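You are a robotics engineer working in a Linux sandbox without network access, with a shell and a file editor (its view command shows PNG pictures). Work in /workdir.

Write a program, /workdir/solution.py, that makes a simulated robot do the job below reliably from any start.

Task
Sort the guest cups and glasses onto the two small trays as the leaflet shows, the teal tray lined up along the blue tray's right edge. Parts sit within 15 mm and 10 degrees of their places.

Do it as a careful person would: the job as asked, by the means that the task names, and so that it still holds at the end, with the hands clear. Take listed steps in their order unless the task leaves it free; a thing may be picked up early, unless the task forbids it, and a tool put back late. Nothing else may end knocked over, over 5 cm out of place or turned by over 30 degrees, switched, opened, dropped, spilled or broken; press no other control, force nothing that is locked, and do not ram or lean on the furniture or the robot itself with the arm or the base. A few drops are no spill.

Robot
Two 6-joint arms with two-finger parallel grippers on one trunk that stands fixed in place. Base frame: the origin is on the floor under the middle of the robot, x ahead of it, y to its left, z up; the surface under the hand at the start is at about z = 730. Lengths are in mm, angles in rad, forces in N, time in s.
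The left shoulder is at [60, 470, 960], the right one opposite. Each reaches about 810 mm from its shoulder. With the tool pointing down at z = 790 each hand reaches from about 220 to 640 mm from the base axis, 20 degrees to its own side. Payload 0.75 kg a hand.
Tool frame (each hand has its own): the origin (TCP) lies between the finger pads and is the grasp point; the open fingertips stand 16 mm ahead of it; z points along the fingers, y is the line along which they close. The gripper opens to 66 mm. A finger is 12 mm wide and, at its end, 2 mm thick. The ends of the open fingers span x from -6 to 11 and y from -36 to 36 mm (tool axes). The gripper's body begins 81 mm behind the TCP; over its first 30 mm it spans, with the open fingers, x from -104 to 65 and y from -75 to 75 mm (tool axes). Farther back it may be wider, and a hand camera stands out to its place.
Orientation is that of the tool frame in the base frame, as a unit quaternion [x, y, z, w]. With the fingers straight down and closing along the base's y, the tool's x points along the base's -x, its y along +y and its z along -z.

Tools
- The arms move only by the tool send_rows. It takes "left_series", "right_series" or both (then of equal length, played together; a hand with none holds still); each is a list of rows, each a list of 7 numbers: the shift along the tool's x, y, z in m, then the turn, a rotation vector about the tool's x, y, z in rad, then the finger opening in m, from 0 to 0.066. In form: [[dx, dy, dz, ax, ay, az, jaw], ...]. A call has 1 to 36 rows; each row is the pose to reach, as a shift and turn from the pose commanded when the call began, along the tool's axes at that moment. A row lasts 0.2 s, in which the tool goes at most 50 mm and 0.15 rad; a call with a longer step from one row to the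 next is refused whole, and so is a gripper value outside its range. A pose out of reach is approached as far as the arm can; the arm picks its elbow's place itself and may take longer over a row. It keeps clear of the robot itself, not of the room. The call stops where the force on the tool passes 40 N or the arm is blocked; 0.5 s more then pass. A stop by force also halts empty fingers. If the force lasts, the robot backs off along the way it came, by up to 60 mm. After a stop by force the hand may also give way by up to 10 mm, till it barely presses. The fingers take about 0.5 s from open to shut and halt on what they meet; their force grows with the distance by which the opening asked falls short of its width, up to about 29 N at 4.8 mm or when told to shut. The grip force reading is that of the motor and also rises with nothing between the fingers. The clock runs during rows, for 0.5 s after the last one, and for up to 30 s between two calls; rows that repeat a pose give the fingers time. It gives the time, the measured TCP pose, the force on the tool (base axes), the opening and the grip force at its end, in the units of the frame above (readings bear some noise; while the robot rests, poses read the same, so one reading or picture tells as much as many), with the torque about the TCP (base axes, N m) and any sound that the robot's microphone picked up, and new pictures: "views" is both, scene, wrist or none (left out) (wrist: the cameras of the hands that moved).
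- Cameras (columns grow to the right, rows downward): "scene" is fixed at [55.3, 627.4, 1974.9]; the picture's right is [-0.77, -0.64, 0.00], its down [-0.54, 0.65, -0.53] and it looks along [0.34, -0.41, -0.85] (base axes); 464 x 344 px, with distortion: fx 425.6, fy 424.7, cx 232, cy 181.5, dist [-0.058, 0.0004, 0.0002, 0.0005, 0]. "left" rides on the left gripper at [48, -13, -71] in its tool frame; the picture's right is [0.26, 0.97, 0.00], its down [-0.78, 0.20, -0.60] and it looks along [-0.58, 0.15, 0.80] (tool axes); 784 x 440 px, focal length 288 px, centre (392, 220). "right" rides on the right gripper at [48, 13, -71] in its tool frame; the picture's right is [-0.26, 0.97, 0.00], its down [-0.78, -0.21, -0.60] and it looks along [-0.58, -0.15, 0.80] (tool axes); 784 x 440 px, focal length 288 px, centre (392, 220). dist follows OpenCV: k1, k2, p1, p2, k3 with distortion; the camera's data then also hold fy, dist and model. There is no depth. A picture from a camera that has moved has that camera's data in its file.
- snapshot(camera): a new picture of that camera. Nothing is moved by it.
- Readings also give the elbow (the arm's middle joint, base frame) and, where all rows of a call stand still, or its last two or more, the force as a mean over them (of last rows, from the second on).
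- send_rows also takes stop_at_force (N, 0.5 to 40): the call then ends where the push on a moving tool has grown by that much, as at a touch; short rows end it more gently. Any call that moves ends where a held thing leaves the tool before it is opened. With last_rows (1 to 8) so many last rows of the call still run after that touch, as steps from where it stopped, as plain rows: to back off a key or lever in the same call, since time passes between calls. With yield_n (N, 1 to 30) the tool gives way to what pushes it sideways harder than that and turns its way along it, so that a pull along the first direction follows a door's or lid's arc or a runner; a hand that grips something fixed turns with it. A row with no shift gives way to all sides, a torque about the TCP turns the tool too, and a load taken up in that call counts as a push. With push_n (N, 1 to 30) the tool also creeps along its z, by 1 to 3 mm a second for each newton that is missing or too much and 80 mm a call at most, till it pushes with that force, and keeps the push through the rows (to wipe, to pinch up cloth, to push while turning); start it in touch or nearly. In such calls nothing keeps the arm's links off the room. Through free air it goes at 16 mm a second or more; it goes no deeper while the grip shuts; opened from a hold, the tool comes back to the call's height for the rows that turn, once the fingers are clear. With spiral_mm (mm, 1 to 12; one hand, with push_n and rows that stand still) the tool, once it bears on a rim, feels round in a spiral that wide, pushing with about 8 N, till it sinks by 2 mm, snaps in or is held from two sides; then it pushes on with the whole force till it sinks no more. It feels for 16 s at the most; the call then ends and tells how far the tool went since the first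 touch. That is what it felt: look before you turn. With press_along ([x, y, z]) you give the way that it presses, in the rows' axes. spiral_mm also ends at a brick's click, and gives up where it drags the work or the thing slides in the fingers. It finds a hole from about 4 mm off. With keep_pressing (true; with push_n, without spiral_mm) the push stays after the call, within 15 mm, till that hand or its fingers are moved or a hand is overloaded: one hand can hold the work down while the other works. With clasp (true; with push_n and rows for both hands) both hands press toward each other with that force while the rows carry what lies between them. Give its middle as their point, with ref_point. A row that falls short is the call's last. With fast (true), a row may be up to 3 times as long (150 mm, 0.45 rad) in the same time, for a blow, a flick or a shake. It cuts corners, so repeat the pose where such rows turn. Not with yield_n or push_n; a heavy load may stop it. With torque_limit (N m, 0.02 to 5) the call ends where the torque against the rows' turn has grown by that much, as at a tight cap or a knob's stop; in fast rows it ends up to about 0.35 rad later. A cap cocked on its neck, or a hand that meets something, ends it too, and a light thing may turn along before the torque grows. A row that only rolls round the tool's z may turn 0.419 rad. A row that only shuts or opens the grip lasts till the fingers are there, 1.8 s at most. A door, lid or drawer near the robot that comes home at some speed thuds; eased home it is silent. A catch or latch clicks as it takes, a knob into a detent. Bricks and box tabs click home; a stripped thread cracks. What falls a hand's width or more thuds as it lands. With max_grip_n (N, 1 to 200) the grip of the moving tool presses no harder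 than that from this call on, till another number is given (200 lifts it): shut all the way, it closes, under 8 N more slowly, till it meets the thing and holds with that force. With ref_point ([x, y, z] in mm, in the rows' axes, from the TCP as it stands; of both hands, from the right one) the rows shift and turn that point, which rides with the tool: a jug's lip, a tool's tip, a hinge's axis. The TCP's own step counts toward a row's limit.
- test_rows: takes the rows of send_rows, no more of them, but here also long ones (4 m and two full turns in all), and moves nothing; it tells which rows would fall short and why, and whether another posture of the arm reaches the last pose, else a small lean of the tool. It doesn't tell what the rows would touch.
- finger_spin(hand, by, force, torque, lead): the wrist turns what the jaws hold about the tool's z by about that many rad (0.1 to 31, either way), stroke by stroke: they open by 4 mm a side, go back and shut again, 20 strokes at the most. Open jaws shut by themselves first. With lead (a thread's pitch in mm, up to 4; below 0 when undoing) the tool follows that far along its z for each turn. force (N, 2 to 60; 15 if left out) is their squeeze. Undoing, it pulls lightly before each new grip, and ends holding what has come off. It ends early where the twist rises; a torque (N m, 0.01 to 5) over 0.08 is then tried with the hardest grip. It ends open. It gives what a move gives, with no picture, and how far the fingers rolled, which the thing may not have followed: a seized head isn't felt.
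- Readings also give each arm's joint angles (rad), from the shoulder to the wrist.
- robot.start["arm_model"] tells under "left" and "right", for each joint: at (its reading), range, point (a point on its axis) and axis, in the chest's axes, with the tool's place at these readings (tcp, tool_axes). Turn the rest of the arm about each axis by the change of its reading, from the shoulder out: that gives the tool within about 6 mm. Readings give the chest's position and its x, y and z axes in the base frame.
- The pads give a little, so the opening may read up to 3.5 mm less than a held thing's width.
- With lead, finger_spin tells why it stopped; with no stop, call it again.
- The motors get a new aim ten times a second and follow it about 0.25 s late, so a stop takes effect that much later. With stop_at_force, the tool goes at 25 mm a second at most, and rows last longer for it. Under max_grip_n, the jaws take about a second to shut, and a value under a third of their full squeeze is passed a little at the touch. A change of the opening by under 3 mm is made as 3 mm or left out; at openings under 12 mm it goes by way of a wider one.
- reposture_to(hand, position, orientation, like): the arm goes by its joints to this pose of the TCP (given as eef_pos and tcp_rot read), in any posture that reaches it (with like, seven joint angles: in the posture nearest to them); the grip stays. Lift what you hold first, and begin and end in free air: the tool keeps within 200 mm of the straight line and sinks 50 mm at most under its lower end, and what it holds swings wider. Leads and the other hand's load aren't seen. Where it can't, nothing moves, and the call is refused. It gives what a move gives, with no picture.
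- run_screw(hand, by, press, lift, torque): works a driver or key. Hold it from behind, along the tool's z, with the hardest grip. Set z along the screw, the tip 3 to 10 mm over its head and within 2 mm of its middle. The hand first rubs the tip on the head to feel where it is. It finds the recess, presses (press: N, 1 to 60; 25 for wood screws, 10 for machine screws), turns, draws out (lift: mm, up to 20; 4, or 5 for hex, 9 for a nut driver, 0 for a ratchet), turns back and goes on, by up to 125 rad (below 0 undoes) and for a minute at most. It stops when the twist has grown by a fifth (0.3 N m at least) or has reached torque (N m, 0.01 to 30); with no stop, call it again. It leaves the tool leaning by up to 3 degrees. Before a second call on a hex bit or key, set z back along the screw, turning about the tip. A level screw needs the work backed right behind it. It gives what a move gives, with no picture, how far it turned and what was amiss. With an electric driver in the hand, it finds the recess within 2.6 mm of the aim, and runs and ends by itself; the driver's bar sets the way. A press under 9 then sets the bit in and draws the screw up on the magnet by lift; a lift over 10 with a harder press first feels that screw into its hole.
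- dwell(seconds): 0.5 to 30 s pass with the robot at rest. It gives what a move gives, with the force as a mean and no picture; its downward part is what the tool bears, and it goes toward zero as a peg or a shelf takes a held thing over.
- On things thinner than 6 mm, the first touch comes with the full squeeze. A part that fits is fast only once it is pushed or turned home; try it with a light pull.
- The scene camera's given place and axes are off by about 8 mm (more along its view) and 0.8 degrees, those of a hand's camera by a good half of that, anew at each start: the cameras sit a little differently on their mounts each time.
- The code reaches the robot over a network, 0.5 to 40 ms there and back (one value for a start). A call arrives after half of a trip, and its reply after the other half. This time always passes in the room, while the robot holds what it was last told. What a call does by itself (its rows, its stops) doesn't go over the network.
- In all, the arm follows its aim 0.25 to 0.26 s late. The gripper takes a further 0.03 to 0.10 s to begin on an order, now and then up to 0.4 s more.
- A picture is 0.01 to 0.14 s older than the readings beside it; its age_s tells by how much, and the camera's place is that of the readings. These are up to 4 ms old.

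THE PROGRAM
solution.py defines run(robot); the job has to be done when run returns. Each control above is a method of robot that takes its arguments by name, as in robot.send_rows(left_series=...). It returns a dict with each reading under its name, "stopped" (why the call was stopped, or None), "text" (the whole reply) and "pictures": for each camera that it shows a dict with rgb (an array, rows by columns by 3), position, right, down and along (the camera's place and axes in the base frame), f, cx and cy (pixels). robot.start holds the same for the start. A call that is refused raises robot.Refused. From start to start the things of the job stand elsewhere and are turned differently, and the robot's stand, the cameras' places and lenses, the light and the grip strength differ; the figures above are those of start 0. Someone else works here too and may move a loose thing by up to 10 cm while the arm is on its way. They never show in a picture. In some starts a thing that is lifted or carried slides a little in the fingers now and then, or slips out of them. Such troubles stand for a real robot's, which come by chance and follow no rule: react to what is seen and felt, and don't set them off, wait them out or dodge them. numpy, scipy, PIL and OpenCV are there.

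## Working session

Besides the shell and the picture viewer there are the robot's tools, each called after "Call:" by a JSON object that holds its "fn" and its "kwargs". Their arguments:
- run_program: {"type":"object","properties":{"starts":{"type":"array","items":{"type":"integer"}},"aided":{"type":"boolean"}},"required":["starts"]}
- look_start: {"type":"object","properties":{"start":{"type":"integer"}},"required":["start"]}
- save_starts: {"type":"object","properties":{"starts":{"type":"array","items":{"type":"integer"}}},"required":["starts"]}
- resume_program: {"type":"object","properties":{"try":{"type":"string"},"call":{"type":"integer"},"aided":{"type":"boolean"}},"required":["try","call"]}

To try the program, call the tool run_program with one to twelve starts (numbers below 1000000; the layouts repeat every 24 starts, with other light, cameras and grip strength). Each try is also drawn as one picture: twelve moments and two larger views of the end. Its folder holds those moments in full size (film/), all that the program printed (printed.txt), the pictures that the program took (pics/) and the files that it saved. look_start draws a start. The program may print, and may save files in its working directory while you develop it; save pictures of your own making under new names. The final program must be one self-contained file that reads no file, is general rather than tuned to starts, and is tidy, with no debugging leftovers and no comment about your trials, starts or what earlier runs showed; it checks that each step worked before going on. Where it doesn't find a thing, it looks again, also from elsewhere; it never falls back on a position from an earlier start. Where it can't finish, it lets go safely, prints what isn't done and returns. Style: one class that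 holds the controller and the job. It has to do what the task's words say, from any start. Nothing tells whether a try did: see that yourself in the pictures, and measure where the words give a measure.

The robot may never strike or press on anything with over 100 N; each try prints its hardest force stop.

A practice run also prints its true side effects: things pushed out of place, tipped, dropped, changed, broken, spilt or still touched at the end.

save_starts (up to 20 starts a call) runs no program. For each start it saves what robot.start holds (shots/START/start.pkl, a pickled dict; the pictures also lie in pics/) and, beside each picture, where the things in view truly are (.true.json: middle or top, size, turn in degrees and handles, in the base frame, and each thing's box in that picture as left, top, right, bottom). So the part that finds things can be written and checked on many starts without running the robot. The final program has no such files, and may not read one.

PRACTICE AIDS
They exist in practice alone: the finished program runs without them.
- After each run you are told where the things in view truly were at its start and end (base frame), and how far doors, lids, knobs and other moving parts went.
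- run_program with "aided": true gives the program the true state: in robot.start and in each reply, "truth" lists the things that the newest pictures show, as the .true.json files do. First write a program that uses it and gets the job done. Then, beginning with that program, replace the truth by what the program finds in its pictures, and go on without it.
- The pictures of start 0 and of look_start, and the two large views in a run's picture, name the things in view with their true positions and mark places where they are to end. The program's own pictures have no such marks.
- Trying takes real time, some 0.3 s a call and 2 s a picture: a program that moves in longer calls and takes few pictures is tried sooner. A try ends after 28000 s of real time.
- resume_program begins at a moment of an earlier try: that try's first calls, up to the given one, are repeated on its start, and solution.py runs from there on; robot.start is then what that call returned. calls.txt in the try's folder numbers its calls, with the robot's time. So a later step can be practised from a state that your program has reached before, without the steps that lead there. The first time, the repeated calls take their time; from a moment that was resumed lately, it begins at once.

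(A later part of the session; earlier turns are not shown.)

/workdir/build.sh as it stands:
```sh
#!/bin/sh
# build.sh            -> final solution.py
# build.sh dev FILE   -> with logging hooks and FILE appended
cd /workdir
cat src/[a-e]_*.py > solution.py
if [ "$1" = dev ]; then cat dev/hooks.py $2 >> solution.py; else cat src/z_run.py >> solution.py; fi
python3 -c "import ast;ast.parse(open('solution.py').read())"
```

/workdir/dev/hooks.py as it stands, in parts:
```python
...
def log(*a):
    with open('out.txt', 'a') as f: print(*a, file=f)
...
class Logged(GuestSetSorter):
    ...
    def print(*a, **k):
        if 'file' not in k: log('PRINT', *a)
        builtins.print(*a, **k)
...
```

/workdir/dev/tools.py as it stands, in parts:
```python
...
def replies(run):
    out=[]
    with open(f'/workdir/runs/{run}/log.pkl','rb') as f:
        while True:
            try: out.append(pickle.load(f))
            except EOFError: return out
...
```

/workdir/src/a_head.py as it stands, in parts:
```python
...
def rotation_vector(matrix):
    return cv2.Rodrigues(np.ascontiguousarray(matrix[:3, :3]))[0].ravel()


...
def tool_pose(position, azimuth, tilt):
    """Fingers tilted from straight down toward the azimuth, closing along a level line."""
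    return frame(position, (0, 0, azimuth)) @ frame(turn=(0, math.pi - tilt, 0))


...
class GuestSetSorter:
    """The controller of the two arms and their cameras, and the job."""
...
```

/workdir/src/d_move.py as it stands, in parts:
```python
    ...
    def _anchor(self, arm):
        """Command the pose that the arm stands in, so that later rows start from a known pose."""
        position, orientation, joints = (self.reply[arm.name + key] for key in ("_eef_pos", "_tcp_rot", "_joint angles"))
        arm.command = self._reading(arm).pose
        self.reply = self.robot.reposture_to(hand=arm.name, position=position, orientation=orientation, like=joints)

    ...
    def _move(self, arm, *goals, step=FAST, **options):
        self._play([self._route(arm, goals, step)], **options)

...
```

```bash
cd /workdir && cat src/e_job.py dev/hooks.py dev/tools.py
```

```text
    # ---------------------------------------------------------------- keeping track

    def _survey(self):
        """Look over the whole table, and again from elsewhere if a vessel is not accounted for."""
        known, views = self.vessels, []
        for arm in self.arms:
            arm.jaw, arm.offset = OPEN, np.zeros(3)
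        for shift in ((0, 0, 0, 0, 0), (-35, 30, 15, 20, 6)):
            views += self._tour(np.add(SURVEY, shift))
            for arm in self.arms:
                if arm.white is None:
                    self._calibrate_camera(arm, [view for view in views if view.arm is arm])
            self.vessels = []
            self.trays = {name: self._find_tray(views, name) for name in TRAY_HUES}
            trays = list(self.trays.values())
            self._adjust(views, trays, (45, 30, 16, 8, 4, 3), views + self.arms)
            self._find_vessels(views)
            self._adjust(views, trays + self.vessels, (5, 3, 3), views + self.arms)
            self._name_colours(views, known)
            if len(self.vessels) == len(PLAN):
                break
        if min(self._support(views, tray)[0] for tray in trays) < 0.3:
            raise RuntimeError("the two trays were not found")
        if self.board is None:
            self.board = self._find_board(views)
            self._adjust(views, [self.board], (20, 10, 5, 3))
            self.half_width = max(abs(thing.state[1]) for thing in trays + self.vessels) + 90
        for thing in trays + self.vessels:
            self._remember(thing, thing.state[:3], thing.state[5], 1.0)

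    @staticmethod
    def _remember(thing, position, yaw, spread):
        """Take this as a thing's place from now on, known to within the spread."""
        vars(thing).update(vars(standing(position, yaw, spread, spread / 200 if thing.kind == "tray" else 1e-5)))

    def _observe(self, views, needed, reaches=(10, 5, 3)):
        """Bring the known places in line with new pictures.

        Raises LookupError if one of the needed things does not show where it was."""
        things = [thing for thing in [*self.trays.values(), *self.vessels]
                  if not any(thing is arm.held for arm in self.arms) and self._support(views, thing)[1] > 0.1]
        self._adjust(views, things, reaches, views)
        for thing in needed:
            support, seen = self._support(views, thing)
            if support < 0.3 and seen > 0.1:
                raise LookupError(f"the {thing.colour} {thing.kind} is not where it was")

    def _look(self, arm, goals, needed, step=FAST):
        """Move and look: at what the hand holds, at the things around, and so at where the hand is."""
        self._move(arm, *goals, step=step, views="wrist")
        view = self._new_view(arm)
        if arm.held:
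            self._check_hold(view)
        self._observe([view], needed)
        arm.offset = view.state[:3] + np.cross(view.state[3:], self._tool(arm)[:3, 3] - view.pose[:3, 3])

    def _check_hold(self, view):
        """Measure how the held vessel sits in the fingers, and hide it in the view."""
        vessel, tool = view.arm.held, self._true_pose(view.arm, view.reading, view.arm.state)
        pose = tool @ vessel.in_hand
        fit = unknowns((*pose[:3, 3], *np.cross((0, 0, 1), pose[:3, 2])), (6, 6, 6, 0.08, 0.08, 1e-3),
                       kind=vessel.kind, shape=vessel.shape)
        self._adjust([view], [fit], (16, 8, 4, 3))
        vessel.fit = fit
        if min(self._support([view], fit)) > 0.45:
            vessel.in_hand = np.linalg.inv(tool) @ pose_of(fit)
        shape = vessel.shape
        self._hide(view, [apply(vessel.in_hand, np.vstack([ring(shape.foot + 2, -2, 16),
                                                           ring(shape.radius + 2, shape.height + 2, 16)]))])

    # ---------------------------------------------------------------- the vessels

    def _take_turn(self, arm):
        for other in self.arms:
            if other is not arm:
                self._rest(other)

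    def _pick(self, arm, vessel, azimuth, tilt):
        def above(height):
            return nudged(grip_pose(vessel, azimuth, tilt), (0, 0, height))

        arm.jaw = vessel.shape.opening
        self._look(arm, self._way_to(arm, approach(vessel, azimuth, tilt)[0]), [vessel])
        self._look(arm, [approach(vessel, azimuth, tilt)[1], above(HOVER)], [vessel], step=15)
        self._settle(arm, above(HOVER))
        self._move(arm, above(0), step=SLOW)
        self._settle(arm, above(0), (3.5, 2.5, 3.5))
        width = self._grip(arm, 0, max_grip_n=GRIP_FORCE)
        if not -10 < width - 2 * vessel.shape.radius < 2:
            raise LookupError(f"the fingers did not close on the {vessel.colour} {vessel.kind}")
        vessel.in_hand = np.linalg.inv(self._tool(arm)) @ pose_of(vessel)
        vessel.in_hand[1, 3] = 0
        arm.held = vessel

    def _put(self, arm, site, azimuth, tilt):
        vessel = arm.held

        def above(height):
            """The tool's pose with the vessel upright, this high over the site."""
            pose = tool_pose((0, 0, 0), azimuth, tilt)
            pose = nudged(pose, 0, np.cross((pose @ vessel.in_hand)[:3, 2], (0, 0, 1)))
            spot = self._site(site.tray, site.spot, vessel.kind).state
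            return nudged(pose, spot + (0, 0, height) - (pose @ vessel.in_hand)[:3, 3])

        needed = [site.tray] if site.tray else []
        self._look(arm, [nudged(self._tool(arm), (0, 0, 25))], [], step=SLOW)
        self._look(arm, self._way_to(arm, above(10))[:-1], needed, step=20)
        self._look(arm, [above(10)], needed, step=12)
        self._settle(arm, above(10), (3.5, 3.0, 3.5))
        self._move(arm, above(-1), step=4, free=False)
        foot = (self._tool(arm) @ vessel.in_hand)[:3, 3]
        self._grip(arm, vessel.shape.opening)
        arm.held = None
        self._remember(vessel, (*foot[:2], site.state[2]), 0, 2.0)
        self._move(arm, nudged(self._tool(arm), (0, 0, HOVER)), step=SLOW)
        self._look(arm, approach(vessel, azimuth, tilt)[::-1], [vessel])
        self._remember(vessel, vessel.state[:3], 0, 1.0)

    def _transfer(self, vessel, sites):
        """Take a vessel to the handiest of these sites. Returns False if there is no room for that."""
        way = self._best_transfer(vessel, sites)
        if way:
            self._take_turn(way.arm)
            self._pick(way.arm, vessel, way.take, way.tilt)
            self._put(way.arm, way.site, way.put, way.tilt)
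        return bool(way)

    def _set_aside(self, vessel, keep_clear=()):
        return self._transfer(vessel, [self._site(None, spot, vessel.kind) for spot in self._free_spots(keep_clear)[:60:6]])

    # ---------------------------------------------------------------- the trays

    def _tray_goal(self):
        return pose_of(self.trays["blue"]) @ frame((0, -TRAY_PITCH, 0))

    def _tray_misfit(self):
        """How far the teal tray's worst corner is from its place."""
        corners = rounded_box(TRAY_SIZE, TRAY_CORNER, 0)
        return np.linalg.norm(apply(pose_of(self.trays["teal"]), corners) - apply(self._tray_goal(), corners), axis=1).max()

    def _tray_path(self):
        """Poses that take the teal tray to its place without brushing the blue one."""
        start, goal = pose_of(self.trays["teal"]), self._tray_goal()
        outline = rounded_box(TRAY_SIZE, TRAY_CORNER, 0)
        for aside in (0, 10, 20, 35, 50, 70):
            via = goal @ frame((0, -aside, 0))
            path = [start, *self._between(start, via, 5, 0.02), *self._between(via, goal, 5, 0.02)]
            gaps = [self._outside(pose_of(self.trays["blue"]), apply(pose, outline)).min() for pose in path]
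            if min(gaps) > min(gaps[0], gaps[-1]) - 1.5:
                break
        return path

    def _line_up(self):
        """Pinch the teal tray's near wall and slide it beside the blue one, or first clear its way."""
        arm, teal, path = self.arms[1], self.trays["teal"], self._tray_path()
        aboard = [vessel for vessel in self.vessels if self._outside(path[0], vessel.state[:3]) < 0]
        hand, options = self._hand_points(PINCH_OPENING), []
        for along in (0, -30, 30, -60, 60, -80):
            hold = tool_pose((5.5 - TRAY_SIZE[0] / 2, along, TRAY_FLOOR + 19), math.pi / 2, 0)
            points = np.array([apply(pose @ hold, hand) for pose in path])
            gaps = [self._room_to(vessel, points[0]) if any(vessel is other for other in aboard) else
                    min(self._room_to(vessel, points).min(),
                        *(self._outside(pose, vessel.state[:3]) - vessel.shape.radius for pose in path))
                    for vessel in self.vessels]
            if self._in_reach(arm, np.array([nudged(pose @ hold, (0, 0, up)) for pose in path for up in (0, 130)])).all():
                options.append((min(*gaps, 10), -abs(along), hold, self.vessels[np.argmin(gaps)]))
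        if not options:
            raise RuntimeError("the teal tray is out of reach")
        gap, _, hold, nearest = max(options, key=lambda option: option[:2])
        if gap < 5:
            if not self._set_aside(nearest, path + [pose @ frame((-50, 0, 0)) for pose in path]):
                raise RuntimeError(f"the {nearest.colour} {nearest.kind} is in the teal tray's way")
            return
        self._take_turn(arm)
        arm.jaw = PINCH_OPENING
        self._look(arm, self._way_to(arm, nudged(path[0] @ hold, (0, 0, 130))), [teal])
        self._look(arm, [nudged(pose_of(teal) @ hold, (0, 0, 35))], [teal], step=15)
        self._move(arm, pose_of(teal) @ hold, step=SLOW)
        self._settle(arm, pose_of(teal) @ hold, (4.0, 3.0, 1.5))
        if not 5 < self._grip(arm, 0, max_grip_n=200) < 18:
            raise LookupError("the fingers did not close on the teal tray's wall")
        hold[1:3, 3] = (np.linalg.inv(pose_of(teal)) @ self._tool(arm))[1:3, 3]
        self._move(arm, *(pose @ hold for pose in self._tray_path()[1:]), step=SLOW, free=False)
        self._settle(arm, self._tray_goal() @ hold, (1.5, 1.5, 3.0))
        self._grip(arm, PINCH_OPENING)
        self._move(arm, nudged(self._tool(arm), (0, 0, 130)), step=12)
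        moved = self._tray_goal() @ np.linalg.inv(pose_of(teal))
        for thing in [teal, *aboard]:
            self._remember(thing, apply(moved, thing.state[:3]), self.trays["blue"].state[5] * (thing is teal), 8.0)
        arm.jaw = OPEN
        self._observe(self._tour(TRAY_STATIONS), self.trays.values(), (20, 10, 5, 3))
        for thing in [teal, *aboard]:
            self._remember(thing, thing.state[:3], thing.state[5], 1.0)

    # ---------------------------------------------------------------- the job

    def _let_go(self, arm):
        """Leave whatever the fingers have where it can stand, and lift the hand clear."""
        if arm.held and self._reading(arm).width > 20:
            foot = (self._tool(arm) @ arm.held.in_hand)[:3, 3]
            self._move(arm, nudged(self._tool(arm), (0, 0, self._floor_at(foot) - foot[2])), step=SLOW, free=False)
        arm.held = None
        self._grip(arm, OPEN)
        self._move(arm, nudged(self._tool(arm), (0, 0, max(TABLE_Z + 150 - self._tool(arm)[2, 3], 0))), step=12)
        self._rest(arm)

    def _next_step(self):
        """Do the next thing that the job needs. Returns False when there is none."""
        loaded = any(place.vessel and place.tray.colour == "teal" for place in self._places())
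        if self._tray_misfit() > (10 if loaded or self.slides > 3 else 5):
            self.slides += 1
            self._line_up()
            return True
        for vessel, place, stopover in self._order():
            if self._transfer(vessel, [self._site(stopover.tray, stopover.spot, vessel.kind) if stopover else place]):
                return True
        return False

    def sort(self):
        for arm in self.arms:
            self._anchor(arm)
        for _ in range(6):
            try:
                self._survey()
                steps = 0
                while steps < 30 and self._next_step():
                    steps += 1
                if not steps:
                    break
            except (LookupError, RuntimeError) as trouble:
                print(f"Looking again: {trouble}")
            for arm in self.arms:
                self._let_go(arm)
        for arm in self.arms:
            self._rest(arm)


import pickle, sys, time, traceback
np.set_printoptions(suppress=True, linewidth=200)
def log(*a):
    with open('out.txt', 'a') as f: print(*a, file=f)
def nm(t): return (t.colour or '?')[:4] + t.kind[0].upper() + ('y' if t.kind == 'tray' else '')
class Recorder:
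    def __init__(s, robot):
        s.r = robot; s.start = robot.start; s.Refused = robot.Refused; s.n = 0
        s.f = open('log.pkl', 'wb'); pickle.dump(dict(robot.start), s.f)
    def __getattr__(s, name):
        def call(**kw):
            rep = getattr(s.r, name)(**kw); s.n += 1
            pickle.dump(dict(rep, call=name, args=kw), s.f); s.f.flush()
            return rep
        return call
class Logged(GuestSetSorter):
    def _play(self, routes, free=True, **kw):
        sag = [r.arm.lag.copy() for r in routes]; q0 = [self._reading(r.arm).joints for r in routes]
        try: super()._play(routes, free, **kw)
        except RuntimeError as e:
            log('  #%d STOP' % self.robot.n, e); raise
        with open('lag.txt', 'a') as f:
            for r, s, q in zip(routes, sag, q0):
                if free: print(self.robot.n, r.arm.side, int(bool(r.arm.held)), *np.r_[q, r.joints, self._reading(r.arm).joints, s, r.push].round(4), file=f)
    def _move(self, arm, *goals, **kw):
        super()._move(arm, *goals, **kw)
        T = self._tool(arm); g = goals[-1]
        log('  #%d t%.0f %s' % (self.robot.n, self.reply['t'], arm.name[0]), g[:3, 3].round().astype(int), 'err', (T[:3, 3]-g[:3, 3]).round(1), np.degrees(rotation_vector(T@np.linalg.inv(g))).round(1),
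            'F', np.round(self.reply[arm.name+'_force']).astype(int), 'w', self._reading(arm).width)
    def _grip(self, arm, opening, **kw):
        self.before_grip = self._tool(arm); w = super()._grip(arm, opening, **kw)
        log('  #%d grip' % self.robot.n, opening, '->', w, self.reply[arm.name+'_grasp_force'], self._tool(arm)[:3, 3].round(1))
        return w
    def _observe(self, views, needed, *a):
        things = [t for t in [*self.trays.values(), *self.vessels] if not any(t is arm.held for arm in self.arms)]; old = [t.state.copy() for t in things]
        try: super()._observe(views, needed, *a)
        finally:
            o = []
            for t, p in zip(things, old):
                su, se = self._support(views, t); d = np.linalg.norm(t.state[:2]-p[:2])
                if any(t is n for n in needed) or se > .25 and (su < .4 or d > 2.5): o.append('%s%s %.2f/%.2f d%.1f' % ('*'*any(t is n for n in needed), nm(t), su, se, d))
            log('     see', views[0].state[:3].round(1), np.degrees(views[0].state[3:]).round(1), ' '.join(o))
    def _check_hold(self, view):
        v = view.arm.held; old = v.in_hand.copy(); op = view.open.copy()
        super()._check_hold(view)
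        op, view.open = view.open, op; su = self._support([view], v.fit); view.open = op
        top = lambda P: apply(P, (0, 0, v.shape.height))
        log('     hold %.2f/%.2f' % su, 'rim', top(v.in_hand).round(1), 'd', (top(v.in_hand)-top(old)).round(1), 'dturn', np.degrees(np.cross(old[:3, 2], v.in_hand[:3, 2])).round(1))
    def _survey(self):
        t0 = time.process_time()
        try: super()._survey()
        finally:
            log('SURVEY #%d' % self.robot.n, len(self.vessels), '%.0fs' % (time.process_time()-t0), [(t.state[[0, 1, 5]]*[1, 1, 57.3]).round(1).tolist() for t in [*self.trays.values(), self.board] if t])
            log('   ', ' '.join('%s(%d,%d)%.2f' % (nm(v), *v.state[:2], v.rating) for v in self.vessels))
    def _pick(self, arm, v, az, tilt):
        log('PICK #%d' % self.robot.n, nm(v), v.state[:2].round(1), arm.name, 'az %.0f tilt %.0f' % (np.degrees(az), np.degrees(tilt))); super()._pick(arm, v, az, tilt)
    def _put(self, arm, site, az, tilt):
        v = arm.held; log('PUT #%d' % self.robot.n, site.state[:2].round(1), 'az %.0f' % np.degrees(az)); super()._put(arm, site, az, tilt)
        log('PLACED', nm(v), (v.state[:2]-self._site(site.tray, site.spot, v.kind).state[:2]).round(1))
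    def _line_up(self):
        log('TRAY #%d misfit %.1f' % (self.robot.n, self._tray_misfit())); super()._line_up(); P = np.linalg.inv(pose_of(self.trays['teal'])); H = P@self.before_grip; G = P@self._tray_goal(); log('TRAYDONE misfit %.1f' % self._tray_misfit(), 'hold', H[:3, 3].round(1), np.degrees(math.atan2(-H[1, 1], -H[0, 1])).round(1), 'goal', G[:2, 3].round(1), np.degrees(G[1, 0]).round(1))
    def _let_go(self, arm):
        if sys.exc_info()[1] is not None: log('TROUBLE', sys.exc_info()[1])
        super()._let_go(arm)
def run(robot):
    import builtins
    global print
    t0 = time.time()
    def print(*a, **k):
        if 'file' not in k: log('PRINT', *a)
        builtins.print(*a, **k)
    try: Logged(Recorder(robot)).sort()
    except Exception: log(traceback.format_exc()); raise
    log('END real %.0f s' % (time.time()-t0))
import pickle, json, cv2, math, numpy as np
from scipy.spatial.transform import Rotation as Rot
DIM={'guest cup':(28,72),'tall guest glass':(23.5,100),'dimpled guest glass':(26.5,56)}
def truth(start):
    T={}
    for c in ('scene','left','right'):
        for t in json.load(open(f'/workdir/shots/{start%24}/pics/000_{c}.true.json'))['things']:
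            T[(t['name'],tuple(t['centre']))]=t
    return list(T.values())
def campose(p): return np.array(p['position'],float), np.column_stack([p['right'],p['down'],p['along']])
def proj(p,P,pose=None):
    c,R=pose or campose(p)
    q=(np.asarray(P,float)-c)@R
    z=np.maximum(q[...,2],1e-3); x=q[...,0]/z; y=q[...,1]/z
    if 'dist' in p:
        k1,k2,p1,p2,k3=p['dist']; r2=x*x+y*y; g=1+k1*r2+k2*r2*r2+k3*r2**3
        x,y=x*g+2*p1*x*y+p2*(r2+2*x*x), y*g+p1*(r2+2*y*y)+2*p2*x*y
    return np.stack([p['f']*x+p['cx'],p.get('fy',p['f'])*y+p['cy']],-1),q[...,2]
def circle(x,y,z,r,n=48):
    a=np.arange(n)*2*np.pi/n
    return np.stack([x+r*np.cos(a),y+r*np.sin(a),np.full(n,z)],1)
def rrect(L,W,r,n=6,m=12):
    pts=[]
    cs=[(L/2-r,W/2-r),(-L/2+r,W/2-r),(-L/2+r,-W/2+r),(L/2-r,-W/2+r)]
    for k,(cx,cy) in enumerate(cs):
        a=np.linspace(k*np.pi/2,(k+1)*np.pi/2,n)
        arc=np.stack([cx+r*np.cos(a),cy+r*np.sin(a)],1); pts+=list(arc)
        nx=np.array(cs[(k+1)%4])+r*np.array([np.cos(a[-1]),np.sin(a[-1])])
        pts+=list(arc[-1]+(nx-arc[-1])*np.linspace(0,1,m+2)[1:-1,None])
    return np.array(pts)
def tray_pts(x,y,yaw,z=748,L=255,W=235,r=22):
    q=rrect(L,W,r); c,s=math.cos(yaw),math.sin(yaw)
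    return np.stack([x+c*q[:,0]-s*q[:,1],y+s*q[:,0]+c*q[:,1],np.full(len(q),z)],1)
def draw(im,p,P,pose=None,col=(255,0,255),sc=1):
    uv,z=proj(p,P,pose)
    for a,zz in zip(uv,z):
        if zz>10 and abs(a).max()<3000: cv2.circle(im,(int(round(((a[0]+.5)*sc-.5)*16)),int(round(((a[1]+.5)*sc-.5)*16))),12,col,-1,cv2.LINE_AA,4)
def overlay(p,T,pose=None,sc=1):
    im=np.ascontiguousarray(cv2.resize(p['rgb'][...,::-1],None,fx=sc,fy=sc,interpolation=cv2.INTER_CUBIC))
    for t in T:
        x,y,z=t['centre']
        if 'tray' in t['name']: draw(im,p,tray_pts(x,y,math.radians(t['yaw']+90)),pose,sc=sc)
        else: r,h=DIM[t['name']]; draw(im,p,circle(x,y,z+h/2,r,24),pose,sc=sc)
    return im
def grid(ims,n):
    ims=list(ims)
    while len(ims)%n: ims.append(np.zeros_like(ims[0]))
    return np.vstack([np.hstack(ims[i:i+n]) for i in range(0,len(ims),n)])
def replies(run):
    out=[]
    with open(f'/workdir/runs/{run}/log.pkl','rb') as f:
        while True:
            try: out.append(pickle.load(f))
            except EOFError: return out
def sheet(run,ids,n=2,sc=1.0,name='v/a.png'):
    L=replies(run) if isinstance(run,str) else run; ims=[]
    for i in ids:
        for k,p in (L[i].get('pictures') or {}).items():
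            if k=='scene': continue
            im=np.ascontiguousarray(cv2.resize(p['rgb'][...,::-1],None,fx=sc,fy=sc,interpolation=cv2.INTER_AREA)); cv2.putText(im,f'{i}{k[0]}',(5,20),0,.7,(0,0,255),2); ims.append(im)
    cv2.imwrite('/workdir/'+name,grid(ims,n))
```

```bash
cd /workdir && sed -n 52,170p src/b_see.py
```

```text
        along = self._project(view, points + 0.01 * tangents, pose)[0] - pixels
        normals = along[:, ::-1] * [1, -1] / (np.linalg.norm(along, axis=1, keepdims=True) + 1e-9)
        inside = self._project(view, points + 0.01 * inward, pose)[0] - pixels
        normals[(normals * inside).sum(1) > 0] *= -1
        return pixels, normals, depth

    @staticmethod
    def _profiles(image, pixels, normals, reach):
        """Cuts across an outline, in half steps of the normals, with a margin for filters."""
        steps = np.arange(-reach - 4, reach + 4.1, 0.5)
        line = pixels[:, None] + normals[:, None] * steps[:, None]
        aside = (normals[:, ::-1] * [1, -1])[:, None]
        return sum(sample(image, line + k * aside, cv2.INTER_CUBIC) for k in (-1, 0, 1)) / 3

    @staticmethod
    def _peaks(response, reach, least):
        """Offset of the strongest response along each cut, and whether it is a real peak."""
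        response = response[:, 8:-8]
        steps = np.arange(-reach, reach + 0.1, 0.5)
        best = np.argmax(response * (1 - 0.4 * (steps / reach) ** 2), axis=1).clip(1, len(steps) - 2)
        a, b, c = (response[np.arange(len(best)), best + k] for k in (-1, 0, 1))
        offsets = steps[best] + np.clip(0.25 * (a - c) / np.minimum(a - 2 * b + c, -1e-6), -0.5, 0.5)
        return offsets, (b > least) & (b >= a) & (b >= c)

    def _slopes(self, view, points, normals, pose):
        """How fast each point's pixel moves along its normal as the point moves in space."""
        pixels, depth = self._project(view, points, pose)
        rows = np.column_stack([normals * view.focal, -(normals * (pixels - view.centre)).sum(1)])
        return pixels, rows / depth[:, None] @ pose[:3, :3].T

    def _calibrate_camera(self, arm, views):
        """Find the camera's place on the hand from the fingers' edges, and the table's white."""
        view = views[0]
        backdrop = np.percentile([v.rgb.max(2) for v in views], 80, axis=0).astype(np.float32)
        points, tangents = [], []
        for side in ((1, -1, 1), (1, 1, 1)):
            for start, end, count in FINGER_EDGES:
                line = np.linspace(start, end, count + 2)[1:-1] + (0, view.reading.width / 2, 0)
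                points.append(line * side)
                tangents.append(np.tile(np.subtract(end, start) * side, (count, 1)))
        points, tangents = np.vstack(points), np.vstack(tangents)
        inward = np.sign(points[:, 1:2]) * (0, view.reading.width / 2 + 5, 0) + (3, 0, -5) - points
        state, prior = np.zeros(6), np.diag((0.3 / np.array([4.0] * 3 + [0.006] * 3)) ** 2)
        for reach in (40, 25, 10, 5, 3):
            pose = nudged(arm.mount, state[:3], state[3:])
            pixels, normals, _ = self._normals(view, points, tangents, inward, pose)
            cuts = np.maximum(self._profiles(backdrop, pixels, normals, reach), 40)
            offsets, good = self._peaks(gaussian_filter1d(cuts, 2, axis=1, order=1), reach, 6)
            good &= pixels[:, 1] < backdrop.shape[0] - 10
            seen = pixels + normals * offsets[:, None]
            for _ in range(4):
                pose = nudged(arm.mount, state[:3], state[3:])
                pixels, slopes = self._slopes(view, points, normals, pose)
                miss = ((pixels - seen) * normals).sum(1)
                rows = -np.hstack([slopes, np.cross(points - pose[:3, 3], slopes)])
                weighted = rows.T * good / (1 + (4 * miss / reach) ** 2)
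                state -= np.linalg.solve(weighted @ rows + prior, weighted @ miss + prior @ state)
        if (good & (np.abs(miss) < 1)).sum() < 0.5 * len(points):
            raise RuntimeError(f"the {arm.name} camera does not show the fingers clearly")
        arm.mount = nudged(arm.mount, state[:3], state[3:])
        colours = np.vstack([v.colour[:150:4, ::4].reshape(-1, 3) for v in views])
        light = colours[(colours[:, 2] > np.median(colours[:, 2])) & (colours[:, 2] < math.log(225))]
        arm.white = np.median(light[:, :2], axis=0)
        for view in views:
            self._prepare(view)

    # ---------------------------------------------------------------- fitting outlines

    @staticmethod
    def _likeness(colour, hue):
        return np.exp(-((colour[..., :2] - hue) ** 2).sum(-1) / (2 * 0.1 ** 2))

    def _outline(self, thing, eye):
        """Points of a thing's outline in its own frame, their tangents and inward directions."""
        def loop(points):
            return points, np.roll(points, -1, 0) - np.roll(points, 1, 0), points.mean(0) - points

        if thing.kind == "tray":
            return loop(rounded_box(TRAY_SIZE, TRAY_CORNER, TRAY_LIP))
        if thing.kind == "board":
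            flat = rounded_box(DRAWING_SIZE, 25.0, 0.0)
            loops = [loop(apply(self._drawing(side), flat)) for side in (1, -1)]
            return tuple(np.vstack(part) for part in zip(*loops))
        shape = thing.shape
        if thing.kind != "cup":
            return loop(ring(shape.radius - 1, shape.height, 40))
        eye = apply(np.linalg.inv(pose_of(thing)), eye)
        rim = loop(ring(shape.radius, shape.height - 0.5, 48))
        taper = (shape.radius - shape.foot) / shape.height
        facing = (shape.foot + taper * eye[2]) / max(math.hypot(*eye[:2]), 1e-6)
        bearing = math.atan2(eye[1], eye[0])
        far = np.cos(np.arctan2(rim[0][:, 1], rim[0][:, 0]) - bearing) < facing
        parts = [tuple(part[far] for part in rim)]
        for side in (-1, 1) if facing < 0.9 else ():
            angle = bearing + side * math.acos(facing)
            radial = np.array([math.cos(angle), math.sin(angle), 0])
            heights = np.linspace(0.2, 0.92, 8)[:, None] * shape.height
            parts.append((radial * (shape.foot + taper * heights) + heights * (0, 0, 1),
                          np.tile(radial * taper + (0, 0, 1), (8, 1)), np.tile(-radial, (8, 1))))
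        return tuple(np.vstack(part) for part in zip(*parts))

    @staticmethod
    def _drawing(side):
        """The frame, on the leaflet's board, of the blue (1) or teal (-1) tray's drawing."""
        return (frame(turn=(0, BOARD_LEAN - math.pi / 2, 0))
                @ frame((DRAWING_HEIGHT, side * DRAWING_PITCH / 2, 0)))

    def _unhidden(self, view, points, but=None, kinds=("cup",)):
        """Which points the camera sees past the hand and past vessels of these kinds."""
        pixels, depth = self._project(view, points)
        seen = (depth > 25) & (sample(view.open, pixels[None])[0] > 0.99)
        eye = view.pose[:3, 3]
        rays = points - eye
        for other in self.vessels:
            if other is but or other is view.held or other.kind not in kinds:
                continue
            top = other.state[2] + other.shape.height
            first = np.clip((top - eye[2]) / np.minimum(rays[:, 2], -1e-6), 0, 1)
            nearest = rays[:, :2] @ (other.state[:2] - eye[:2]) / ((rays[:, :2] ** 2).sum(1) + 1e-9)
```

```bash
cd /workdir && ls runs; ls runs/009_start26; cat runs/009_start26/out.txt | cut -c1-260; grep -h -E "SURVEY|TRAY|PRINT|STOP|TROUBLE|END" runs/009_start2[578]/out.txt | cut -c1-220
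```

```text
002_start1
004_start0
005_start0
006_start25
006_start26
006_start28
006_start32
006_start34
006_start36
006_start42
006_start47
007_start25
008_start25
009_start25
009_start26
009_start27
009_start28
calls.txt
film
film.png
lag.txt
log.pkl
out.txt
pics
printed.txt
solution.py
SURVEY #11 16 10s [[520.1, 134.8, 6.7], [448.3, -165.0, 1.5], [734.8, -50.1, 2.2]]
    greeD(517,422)0.82 pinkD(425,326)0.81 cleaT(607,451)0.78 blueD(598,328)0.78 pinkD(429,-349)0.73 cleaT(599,-438)0.68 blueD(759,-382)0.67 yellC(731,256)0.66 greeC(299,299)0.64 pinkC(321,-384)0.63 greyC(511,325)0.63 greeD(511,-438)0.62 blueC(783,351)0.61 clea
TRAY #11 misfit 131.1
  #12 t38 l [ 290  370 1000] err [ 2.  -1.2  0.5] [-0.1 -0.2  0.1] F [ 6 -5  3] w 65.9
  #13 t42 r [ 326 -168  883] err [ 2.9 -0.   0.7] [ 0.2 -0.2 -0.5] F [3 4 0] w 36.0
     see [ 0.   0.1 -1.2] [ 0.1  0.2 -0. ] *tealTy 0.86/0.42 d0.1
  #14 t45 r [ 326 -168  788] err [ 1.2  1.2 -0.1] [ 0.2 -0.   0.1] F [ 2  2 -1] w 36.0
     see [ 0.3 -1.4 -2.2] [-0.3  0.  -0.1] *tealTy 0.05/0.26 d1.1
PRINT Looking again: the teal tray is not where it was
  #15 grip 66.0 -> 65.9 0.0 [291.1 369.4 999.7]
  #16 t47 l [ 291  369 1000] err [ 0.  -0.1 -0.2] [0. 0. 0.] F [ 4 -2  2] w 65.9
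  #17 grip 66.0 -> 65.9 0.1 [ 327.6 -167.1  787.9]
  #18 t51 r [ 328 -167  880] err [ 0.3 -0.8  0.1] [-0.1 -0.3  0. ] F [3 2 0] w 65.9
  #19 t56 r [ 290 -370 1000] err [-1.   1.  -0.4] [0.  0.3 0.8] F [3 2 1] w 65.9
SURVEY #28 16 9s [[520.4, 134.1, 6.7], [357.9, -159.5, 1.9], [734.8, -50.1, 2.2]]
    pinkD(426,326)0.85 greeD(518,421)0.83 cleaT(608,451)0.78 blueD(598,327)0.75 pinkD(429,-350)0.69 greeC(300,299)0.69 pinkC(321,-385)0.68 blueD(759,-383)0.67 cleaT(599,-438)0.66 greyC(512,325)0.63 blueC(783,351)0.62 yellC(731,256)0.62 cleaT(510,-350)0.61 oran
TRAY #28 misfit 209.7
  #29 t90 l [ 290  370 1000] err [ 2.3 -1.1  1.6] [-0.2 -0.3  0. ] F [ 5 -3  1] w 65.9
  #30 t94 r [ 236 -164  883] err [2.3 1.2 1.9] [ 0.4 -0.2 -0.5] F [2 5 1] w 36.0
     see [ 0.   0.2 -0.5] [0.  0.1 0. ] *tealTy 0.81/0.43 d0.1
  #31 t97 r [ 236 -164  788] err [-0.5 -0.3 -0.7] [-0.1  0.1  0. ] F [-1 -1 -2] w 36.0
     see [ 0.2 -0.2 -0.2] [-0.  0.  0.] *tealTy 0.81/0.25 d0.2
Traceback (most recent call last):
  File "solution.py", line 1267, in run
    try: Logged(Recorder(robot)).sort()
         ~~~~~~~~~~~~~~~~~~~~~~~~~~~~^^
  File "solution.py", line 1184, in sort
    while steps < 30 and self._next_step():
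                         ~~~~~~~~~~~~~~~^^
  File "solution.py", line 1170, in _next_step
    self._line_up()
    ~~~~~~~~~~~~~^^
  File "solution.py", line 1256, in _line_up
    log('TRAY #%d misfit %.1f' % (self.robot.n, self._tray_misfit())); super()._line_up(); P = np.linalg.inv(pose_of(self.trays['teal'])); H = P@self.before_grip; G = P@self._tray_goal(); log('TRAYDONE misfit %.1f' % self._tray_misfit(), 'hold', H[:3, 3].round
                                                                       ~~~~~~~~~~~~~~~~^^
  File "solution.py", line 1136, in _line_up
    self._move(arm, pose_of(teal) @ hold, step=SLOW)
    ~~~~~~~~~~^^^^^^^^^^^^^^^^^^^^^^^^^^^^^^^^^^^^^^
  File "solution.py", line 1221, in _move
    super()._move(arm, *goals, **kw)
    ~~~~~~~~~~~~~^^^^^^^^^^^^^^^^^^^
  File "solution.py", line 901, in _move
    self._play([self._route(arm, goals, step)], **options)
    ~~~~~~~~~~^^^^^^^^^^^^^^^^^^^^^^^^^^^^^^^^^^^^^^^^^^^^
  File "solution.py", line 1214, in _play
    try: super()._play(routes, free, **kw)
         ~~~~~~~~~~~~~^^^^^^^^^^^^^^^^^^^^
  File "solution.py", line 894, in _play
    self._anchor(route.arm)
    ~~~~~~~~~~~~^^^^^^^^^^^
  File "solution.py", line 860, in _anchor
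    self.reply = self.robot.reposture_to(hand=arm.name, position=position, orientation=orientation, like=joints)
                 ~~~~~~~~~~~~~~~~~~~~~~~^^^^^^^^^^^^^^^^^^^^^^^^^^^^^^^^^^^^^^^^^^^^^^^^^^^^^^^^^^^^^^^^^^^^^^^^
  File "solution.py", line 1207, in call
    rep = getattr(s.r, name)(**kw); s.n += 1
Refused: it found no way there; nothing moved

SURVEY #11 16 10s [[560.3, 134.1, 5.2], [485.6, -161.5, -8.5], [845.6, 128.9, -3.9]]
TRAY #11 misfit 149.5
TRAYDONE misfit 5.6 hold [-121.6    0.2   24.4] 1.1 goal [-2.2  0.8] 1.2
TRAY #24 misfit 5.6
TRAYDONE misfit 4.4 hold [-121.4    1.8   23.3] 0.6 goal [-1.4  2.1] 0.7
PRINT Looking again: the blue tray is not where it was
SURVEY #221 16 9s [[563.2, 134.4, 5.2], [586.6, -107.8, 4.5], [845.6, 128.9, -3.9]]
SURVEY #285 16 25s [[563.5, 135.2, 5.2], [587.1, -107.9, 4.4], [845.6, 128.9, -3.9]]
END real 537 s
SURVEY #11 16 10s [[545.3, 112.2, 1.1], [542.0, -161.4, -9.2], [765.5, 17.9, -0.1]]
TRAY #11 misfit 60.9
TRAYDONE misfit 7.7 hold [-122.2    0.    24.4] 1.4 goal [-1.5  3.3] 1.5
TRAY #23 misfit 7.7
TRAYDONE misfit 6.6 hold [-121.8    0.8   24. ] 0.6 goal [-1.6  3.5] 1.0
TRAY #34 misfit 6.6
TRAYDONE misfit 6.4 hold [-121.9    1.1   22.5] 1.0 goal [-2.2  2.5] 1.1
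TRAY #47 misfit 6.4
TRAYDONE misfit 5.6 hold [-122.4    1.3   25.2] 0.5 goal [-2.   3.3] 0.6
SURVEY #296 16 25s [[548.8, 111.7, 1.1], [555.7, -133.3, 0.5], [765.5, 17.9, -0.1]]
END real 542 s
SURVEY #11 16 10s [[513.8, 187.9, -4.1], [473.1, -118.6, -4.0], [828.2, 94.8, -7.7]]
TRAY #11 misfit 70.5
TRAYDONE misfit 5.2 hold [-121.5   -0.9   23.2] 1.0 goal [-1.4  0.7] 1.3
TRAY #24 misfit 5.2
TRAYDONE misfit 4.0 hold [-121.5    0.1   24.3] 0.8 goal [-0.4  1.3] 0.9
SURVEY #277 16 8s [[517.4, 187.7, -4.3], [500.2, -54.3, -5.0], [828.2, 94.8, -7.7]]
END real 490 s
```

```bash
cd /workdir && tail -5 runs/009_start26/calls.txt; cat runs/009_start26/printed.txt; python3 -c "
import sys; sys.path.insert(0,'dev')
from tools import *
L=replies('009_start26')
for r in L[-2:]: print(r['text'][:1500]); print('--')
print(L[0]['arm_model']['right'])
"; cut -c1-200 runs/009_start25/out.txt | grep -n -B22 -A3 "Looking again"
```

```text
28 79.3 s send_rows
29 89.6 s send_rows
30 94.1 s send_rows
31 96.7 s send_rows
32 98.1 s send_rows
Looking again: the teal tray is not where it was
Traceback (most recent call last):
  File "solution.py", line 1267, in run
    try: Logged(Recorder(robot)).sort()
         ~~~~~~~~~~~~~~~~~~~~~~~~~~~~^^
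  File "solution.py", line 1184, in sort
    while steps < 30 and self._next_step():
                         ~~~~~~~~~~~~~~~^^
  File "solution.py", line 1170, in _next_step
    self._line_up()
    ~~~~~~~~~~~~~^^
  File "solution.py", line 1256, in _line_up
    log('TRAY #%d misfit %.1f' % (self.robot.n, self._tray_misfit())); super()._line_up(); P = np.linalg.inv(pose_of(self.trays['teal'])); H = P@self.before_grip; G = P@self._tray_goal(); log('TRAYDONE misfit %.1f' % self._tray_misfit(), 'hold', H[:3, 3].round(1), np.degrees(math.atan2(-H[1, 1], -H[0, 1])).round(1), 'goal', G[:2, 3].round(1), np.degrees(G[1, 0]).round(1))
                                                                       ~~~~~~~~~~~~~~~~^^
  File "solution.py", line 1136, in _line_up
    self._move(arm, pose_of(teal) @ hold, step=SLOW)
    ~~~~~~~~~~^^^^^^^^^^^^^^^^^^^^^^^^^^^^^^^^^^^^^^
  File "solution.py", line 1221, in _move
    super()._move(arm, *goals, **kw)
    ~~~~~~~~~~~~~^^^^^^^^^^^^^^^^^^^
  File "solution.py", line 901, in _move
    self._play([self._route(arm, goals, step)], **options)
    ~~~~~~~~~~^^^^^^^^^^^^^^^^^^^^^^^^^^^^^^^^^^^^^^^^^^^^
  File "solution.py", line 1214, in _play
    try: super()._play(routes, free, **kw)
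         ~~~~~~~~~~~~~^^^^^^^^^^^^^^^^^^^^
  File "solution.py", line 894, in _play
    self._anchor(route.arm)
    ~~~~~~~~~~~~^^^^^^^^^^^
  File "solution.py", line 860, in _anchor
    self.reply = self.robot.reposture_to(hand=arm.name, position=position, orientation=orientation, like=joints)
                 ~~~~~~~~~~~~~~~~~~~~~~~^^^^^^^^^^^^^^^^^^^^^^^^^^^^^^^^^^^^^^^^^^^^^^^^^^^^^^^^^^^^^^^^^^^^^^^^
  File "solution.py", line 1207, in call
    rep = getattr(s.r, name)(**kw); s.n += 1
Refused: it found no way there; nothing moved
t: 96.7
left_eef_pos: [291.5, 370.0, 998.6]
left_tcp_rot: [0.011, 1.0, -0.002, -0.003]
left_force: [3.8, -2.4, 0.9]
left_ft_torque: [-0.03, 0.02, 0.09]
left_gripper_width: 65.9
left_grasp_force: 0.0
left_joint angles: [0.403, -0.328, 0.0, 2.115, 0.005, 1.356, 0.379]
left_elbow: [23.0, 485.9, 1263.0]
right_eef_pos: [235.1, -164.4, 785.4]
right_tcp_rot: [0.741, -0.671, 0.015, -0.005]
right_force: [-0.9, -0.7, -1.9]
right_ft_torque: [0.04, -0.03, -0.05]
right_gripper_width: 36.0
right_grasp_force: 0.1
right_joint angles: [1.068, 0.368, 0.0, 2.094, -0.051, 0.677, -0.562]
right_elbow: [138.9, -327.1, 1218.9]
right joints allow a turn about the tool's z of: [3.491, -2.443]
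chest position: [0.0, -0.1, 960.0]
chest axes: [[1.0, 0.0, 0.0], [0.0, 1.0, 0.0], [0.0, 0.0, 1.0]]
--
t: 98.1
left_eef_pos: [291.4, 370.1, 998.5]
left_tcp_rot: [0.011, 1.0, -0.002, -0.003]
left_force: [3.5, -2.6, 0.9]
left_ft_torque: [-0.03, -0.06, 0.06]
left_gripper_width: 65.9
left_grasp_force: 0.0
left_joint angles: [0.403, -0.328, 0.0, 2.117, 0.005, 1.356, 0.379]
left_elbow: [23.0, 485.9, 1263.0]
right_eef_pos: [235.1, -163.8, 764.1]
right_tcp_rot: [0.742, -0.67, 0.014, -0.004]
right_force: [-1.1, -1.8, 3.6]
right_ft_torque: [-0.12, 0.01, -0.05]
right_gripper_width: 36.0
right_grasp_force: 0.1
right_joint angles: [1.068, 0.428, 0.0, 2.094, -0.051, 0.62, -0.562]
right_elbow: [146.2, -313.0, 1208.1]
right hand out of reach, approached as far as the arm can: row 4 (row 4: the arm would meet the robot's body; short by 6.0 mm and 0.0 rad)
right joints allow a turn about the tool's z of: [1.396, -2.443]
chest position: [0.0, -0.1, 960.0]
chest axes: [[1.0, 0.0, 0.0], [0.0, 1.0, 0.0], [0.0, 0.0, 1.0]]
--
{'at': [0.89832, 0.24941, 0.0, 1.25, -0.0007, 1.6647, 0.89343], 'range': [[-3.05433, 3.05433], [-1.81514, 1.22173], [0.0, 0.0], [0.03491, 3.10669], [-3.05433, 3.05433], [-1.8326, 2.19911], [-3.05433, 3.05433]], 'point': [[60.0, -470.0, -48.1], [60.0, -470.0, 0.0], [60.0, -470.0, 0.0], [142.1, -366.9, 276.0], [266.3, -210.9, 290.3], [328.5, -132.8, 297.4], [327.1, -134.7, 192.7]], 'axis': [[0.0, 0.0, 1.0], [-0.7823, 0.6229, 0.0], [0.0, 0.0, 0.0], [-0.7823, 0.6229, 0.0], [0.6213, 0.7803, 0.0714], [-0.7823, 0.6229, -0.0008], [-0.0134, -0.018, -0.9997]], 'slides': [False, False, False, False, False, False, False], 'tcp': [325.9, -136.4, 97.7], 'tool_axes': [[-0.9999, -0.004, 0.0126], [-0.0042, 0.9998, -0.0179], [-0.0126, -0.018, -0.9998]]}
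345-     see [-0.3 -0.3 -1. ] [ 0.  0. -0.] *tealTy 0.64/0.26 d0.5
346-  #196 t512 r [ 546 -186  784] err [0.9 0.1 0.7] [ 0.1 -0.1  0. ] F [-6 -3 -1] w 50.5
347-  #197 grip 66.0 -> 66.0 0.1 [ 547.  -186.2  784.9]
348-  #198 t516 r [ 547 -186  820] err [1.7 0.3 0.7] [-0.1 -0.2  0. ] F [0 1 0] w 66.0
349-  #199 t518 r [ 528 -197  875] err [-0.6 -0.8 -2. ] [-0.1 -0.   0. ] F [ 2  2 -1] w 66.0
350-     see [-0.3  0.1 -0.4] [-0.  -0.1  0. ] *pinkD 0.95/1.00 d1.0
351-PLACED pinkD [ 0.5 -0.1]
352-PICK #199 pinkC [ 411.1 -445.8] right az -60 tilt 50
353-  #200 t523 r [ 370 -375  875] err [1.1 1.7 0.3] [0.3 0.1 0.4] F [5 3 0] w 66.0
354-     see [-0.2 -0.2 -1.2] [0.  0.2 0. ] *pinkC 0.70/1.00 d0.8
355-  #201 t526 r [ 407 -441  835] err [-1.6 -0.7 -1. ] [ 0.4  0.1 -0.1] F [-1 -1 -1] w 66.0
356-     see [-0.5 -0.8 -2.1] [ 0.2  0.  -0. ] *pinkC 0.89/0.82 d0.8
357-  #202 t528 r [ 408 -440  835] err [ 0.8 -0.1  0.6] [ 0.3 -0.  -0.1] F [-1  0 -1] w 66.0
358-  #203 t530 r [ 408 -440  800] err [ 0.7 -0.3 -0.1] [0.2 0.1 0.2] F [-1 -1 -2] w 66.0
359-  #204 grip 0 -> 53.5 16.0 [ 408.7 -441.1  800.3]
360-PUT #204 [480.4 127.4] az 50
361-  #205 t533 r [ 409 -441  825] err [ 0.5 -0.7 -0.3] [-0.2 -0.3 -0.4] F [ 4  2 -4] w 53.5
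362-     hold 0.81/0.04 rim [-4.5  0.   2.7] d [0. 0. 0.] dturn [0. 0. 0.]
363-     see [0. 0. 0.] [0. 0. 0.] 
364-  #206 t541 r [477 124 895] err [-2.4 -1.1 -0.7] [-0.4  0.2  0. ] F [ -7 -11  -1] w 53.5
365-     hold 0.97/0.07 rim [-4.5  0.   2.7] d [0. 0. 0.] dturn [0. 0. 0.]
366-     see [-0.3 -0.2 -1.4] [0.1 0.1 0.1] *blueTy 0.23/0.15 d0.6
367:PRINT Looking again: the blue tray is not where it was
368-  #207 grip 66.0 -> 65.7 0.1 [288.7 369.3 999.3]
369-  #208 t544 l [289 369 999] err [-0.2 -0.3 -0. ] [-0.1 -0.2  0.2] F [ 5 -3  1] w 65.7
370-  #209 t547 r [475 123 804] err [0.6 1.  2.7] [ 0.   0.  -0.1] F [ 3  4 -1] w 53.5
```

View /workdir/runs/009_start26/film.png

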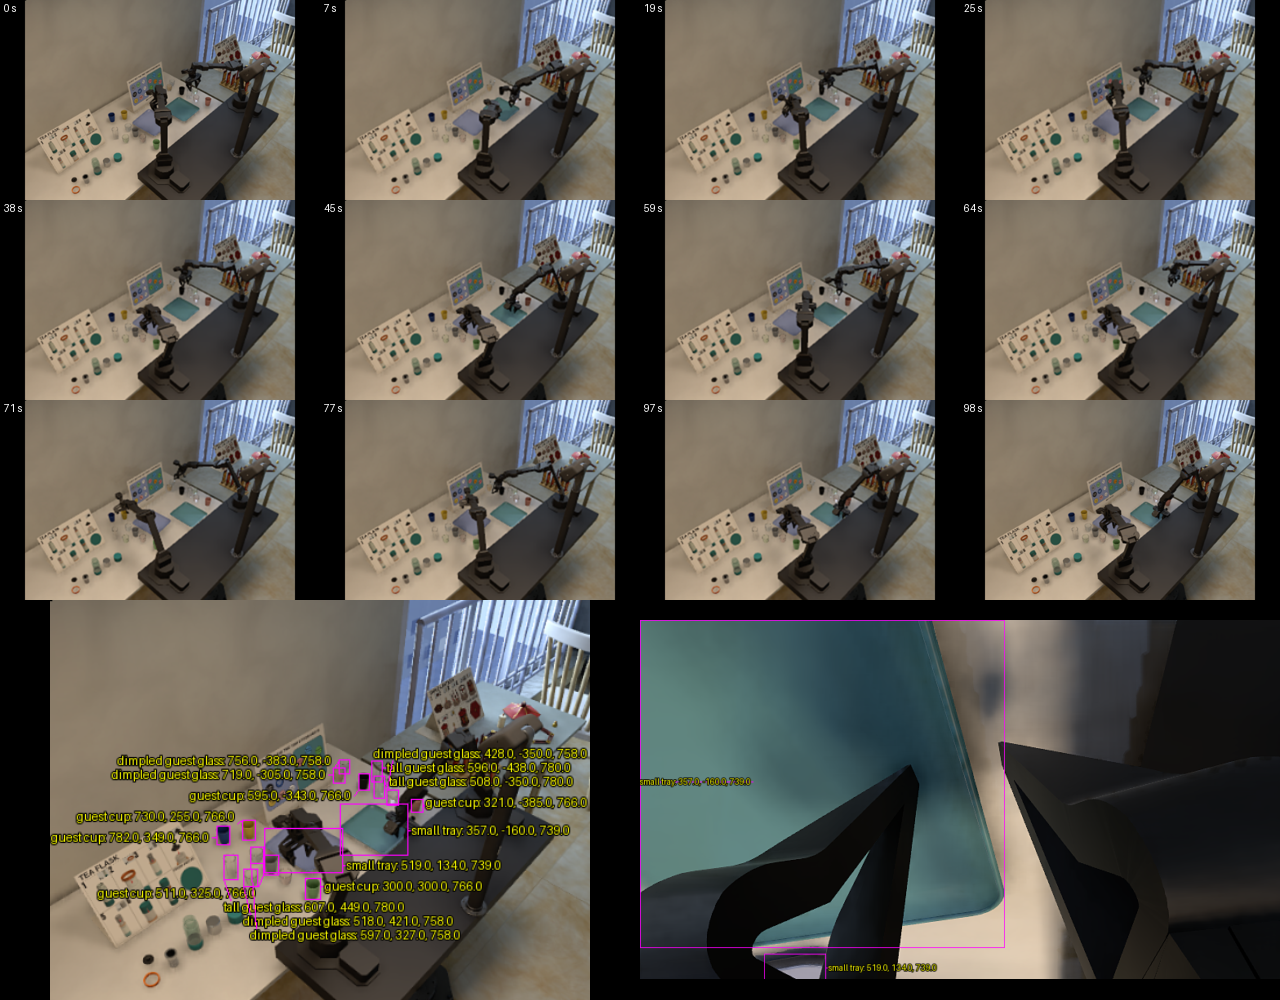

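```bash
cd /workdir && cat > dev/x2.py <<'EOF'

def run(robot):
    s = GuestSetSorter(robot); arm = s.arms[1]
    s._anchor(arm); s._move(arm, tool_pose((330,-200,900),0,0))
    for az,tilt in ((90,0),(0,0),(0,45),(40,22)):
      for y in (-60,-170,-330):
        out=[]
        for z in (750,760,780,800):
            lim=None
            for x in range(290,150,-8):
                g=np.linalg.inv(arm.command)@tool_pose((x,y,z),math.radians(az),math.radians(tilt))
                r=robot.test_rows(right_series=[np.r_[g[:3,3]/1000,rotation_vector(g),.036].tolist()])
                if 'body' in r['text'] or 'short' in r['text'].replace('no row falls short',''): lim=(x,'B' if 'body' in r['text'] else 'o'); last=r['text']; break
            out.append(lim)
        log(az,tilt,y,out)
    log(last); log(r['text']); log(r.keys())
EOF
./build.sh dev dev/x2.py; python3 - <<'EOF'
import re,glob,numpy as np
rows=[]
for f in glob.glob('/workdir/runs/00[89]_*/out.txt'):
    for l in open(f):
        if l.strip().startswith('see'):
            for m in re.finditer(r'(\*?)(\w+) ([\d.]+)/([\d.]+) d([\d.]+)',l):
                rows.append((m[1],m[2],float(m[3]),float(m[4]),float(m[5]),f[14:25]))
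print(len(rows))
print('needed',sorted([r[1:] for r in rows if r[0] and r[2]<.45],key=lambda r:r[1]))
print('other',sorted([r[1:5] for r in rows if not r[0] and r[2]<.3],key=lambda r:-r[2])[:50])
EOF
```

```text
362
needed [('blueTy', 0.0, 0.0, 0.0, '009_start27'), ('blueTy', 0.0, 0.0, 0.0, '009_start27'), ('blueTy', 0.0, 0.0, 0.0, '008_start25'), ('blueTy', 0.0, 0.0, 0.0, '008_start25'), ('blueTy', 0.0, 0.0, 0.0, '008_start25'), ('tealTy', 0.0, 0.0, 0.0, '008_start25'), ('tealTy', 0.0, 0.0, 0.0, '009_start28'), ('blueTy', 0.0, 0.0, 0.0, '009_start28'), ('blueTy', 0.0, 0.0, 0.0, '009_start28'), ('blueTy', 0.0, 0.0, 0.0, '009_start25'), ('tealTy', 0.0, 0.0, 0.0, '009_start25'), ('blueTy', 0.0, 0.0, 0.0, '009_start25'), ('blueTy', 0.0, 0.0, 0.0, '009_start25'), ('blueTy', 0.0, 0.0, 0.0, '009_start25'), ('tealTy', 0.05, 0.26, 1.1, '009_start26'), ('blueTy', 0.23, 0.15, 0.6, '009_start25'), ('blueTy', 0.37, 0.19, 1.1, '009_start27'), ('tealTy', 0.37, 0.1, 0.0, '008_start25'), ('blueTy', 0.37, 0.1, 0.0, '009_start25'), ('blueTy', 0.38, 0.15, 1.2, '008_start25'), ('tealTy', 0.38, 0.15, 0.5, '009_start28'), ('blueTy', 0.4, 0.12, 0.5, '008_start25'), ('tealTy', 0.4, 0.3, 0.5, '009_start25'), ('tealTy', 0.41, 0.32, 0.2, '009_start27'), ('yellC', 0.43, 1.0, 1.2, '009_start28'), ('tealTy', 0.44, 0.19, 0.5, '009_start25')]
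other []
```

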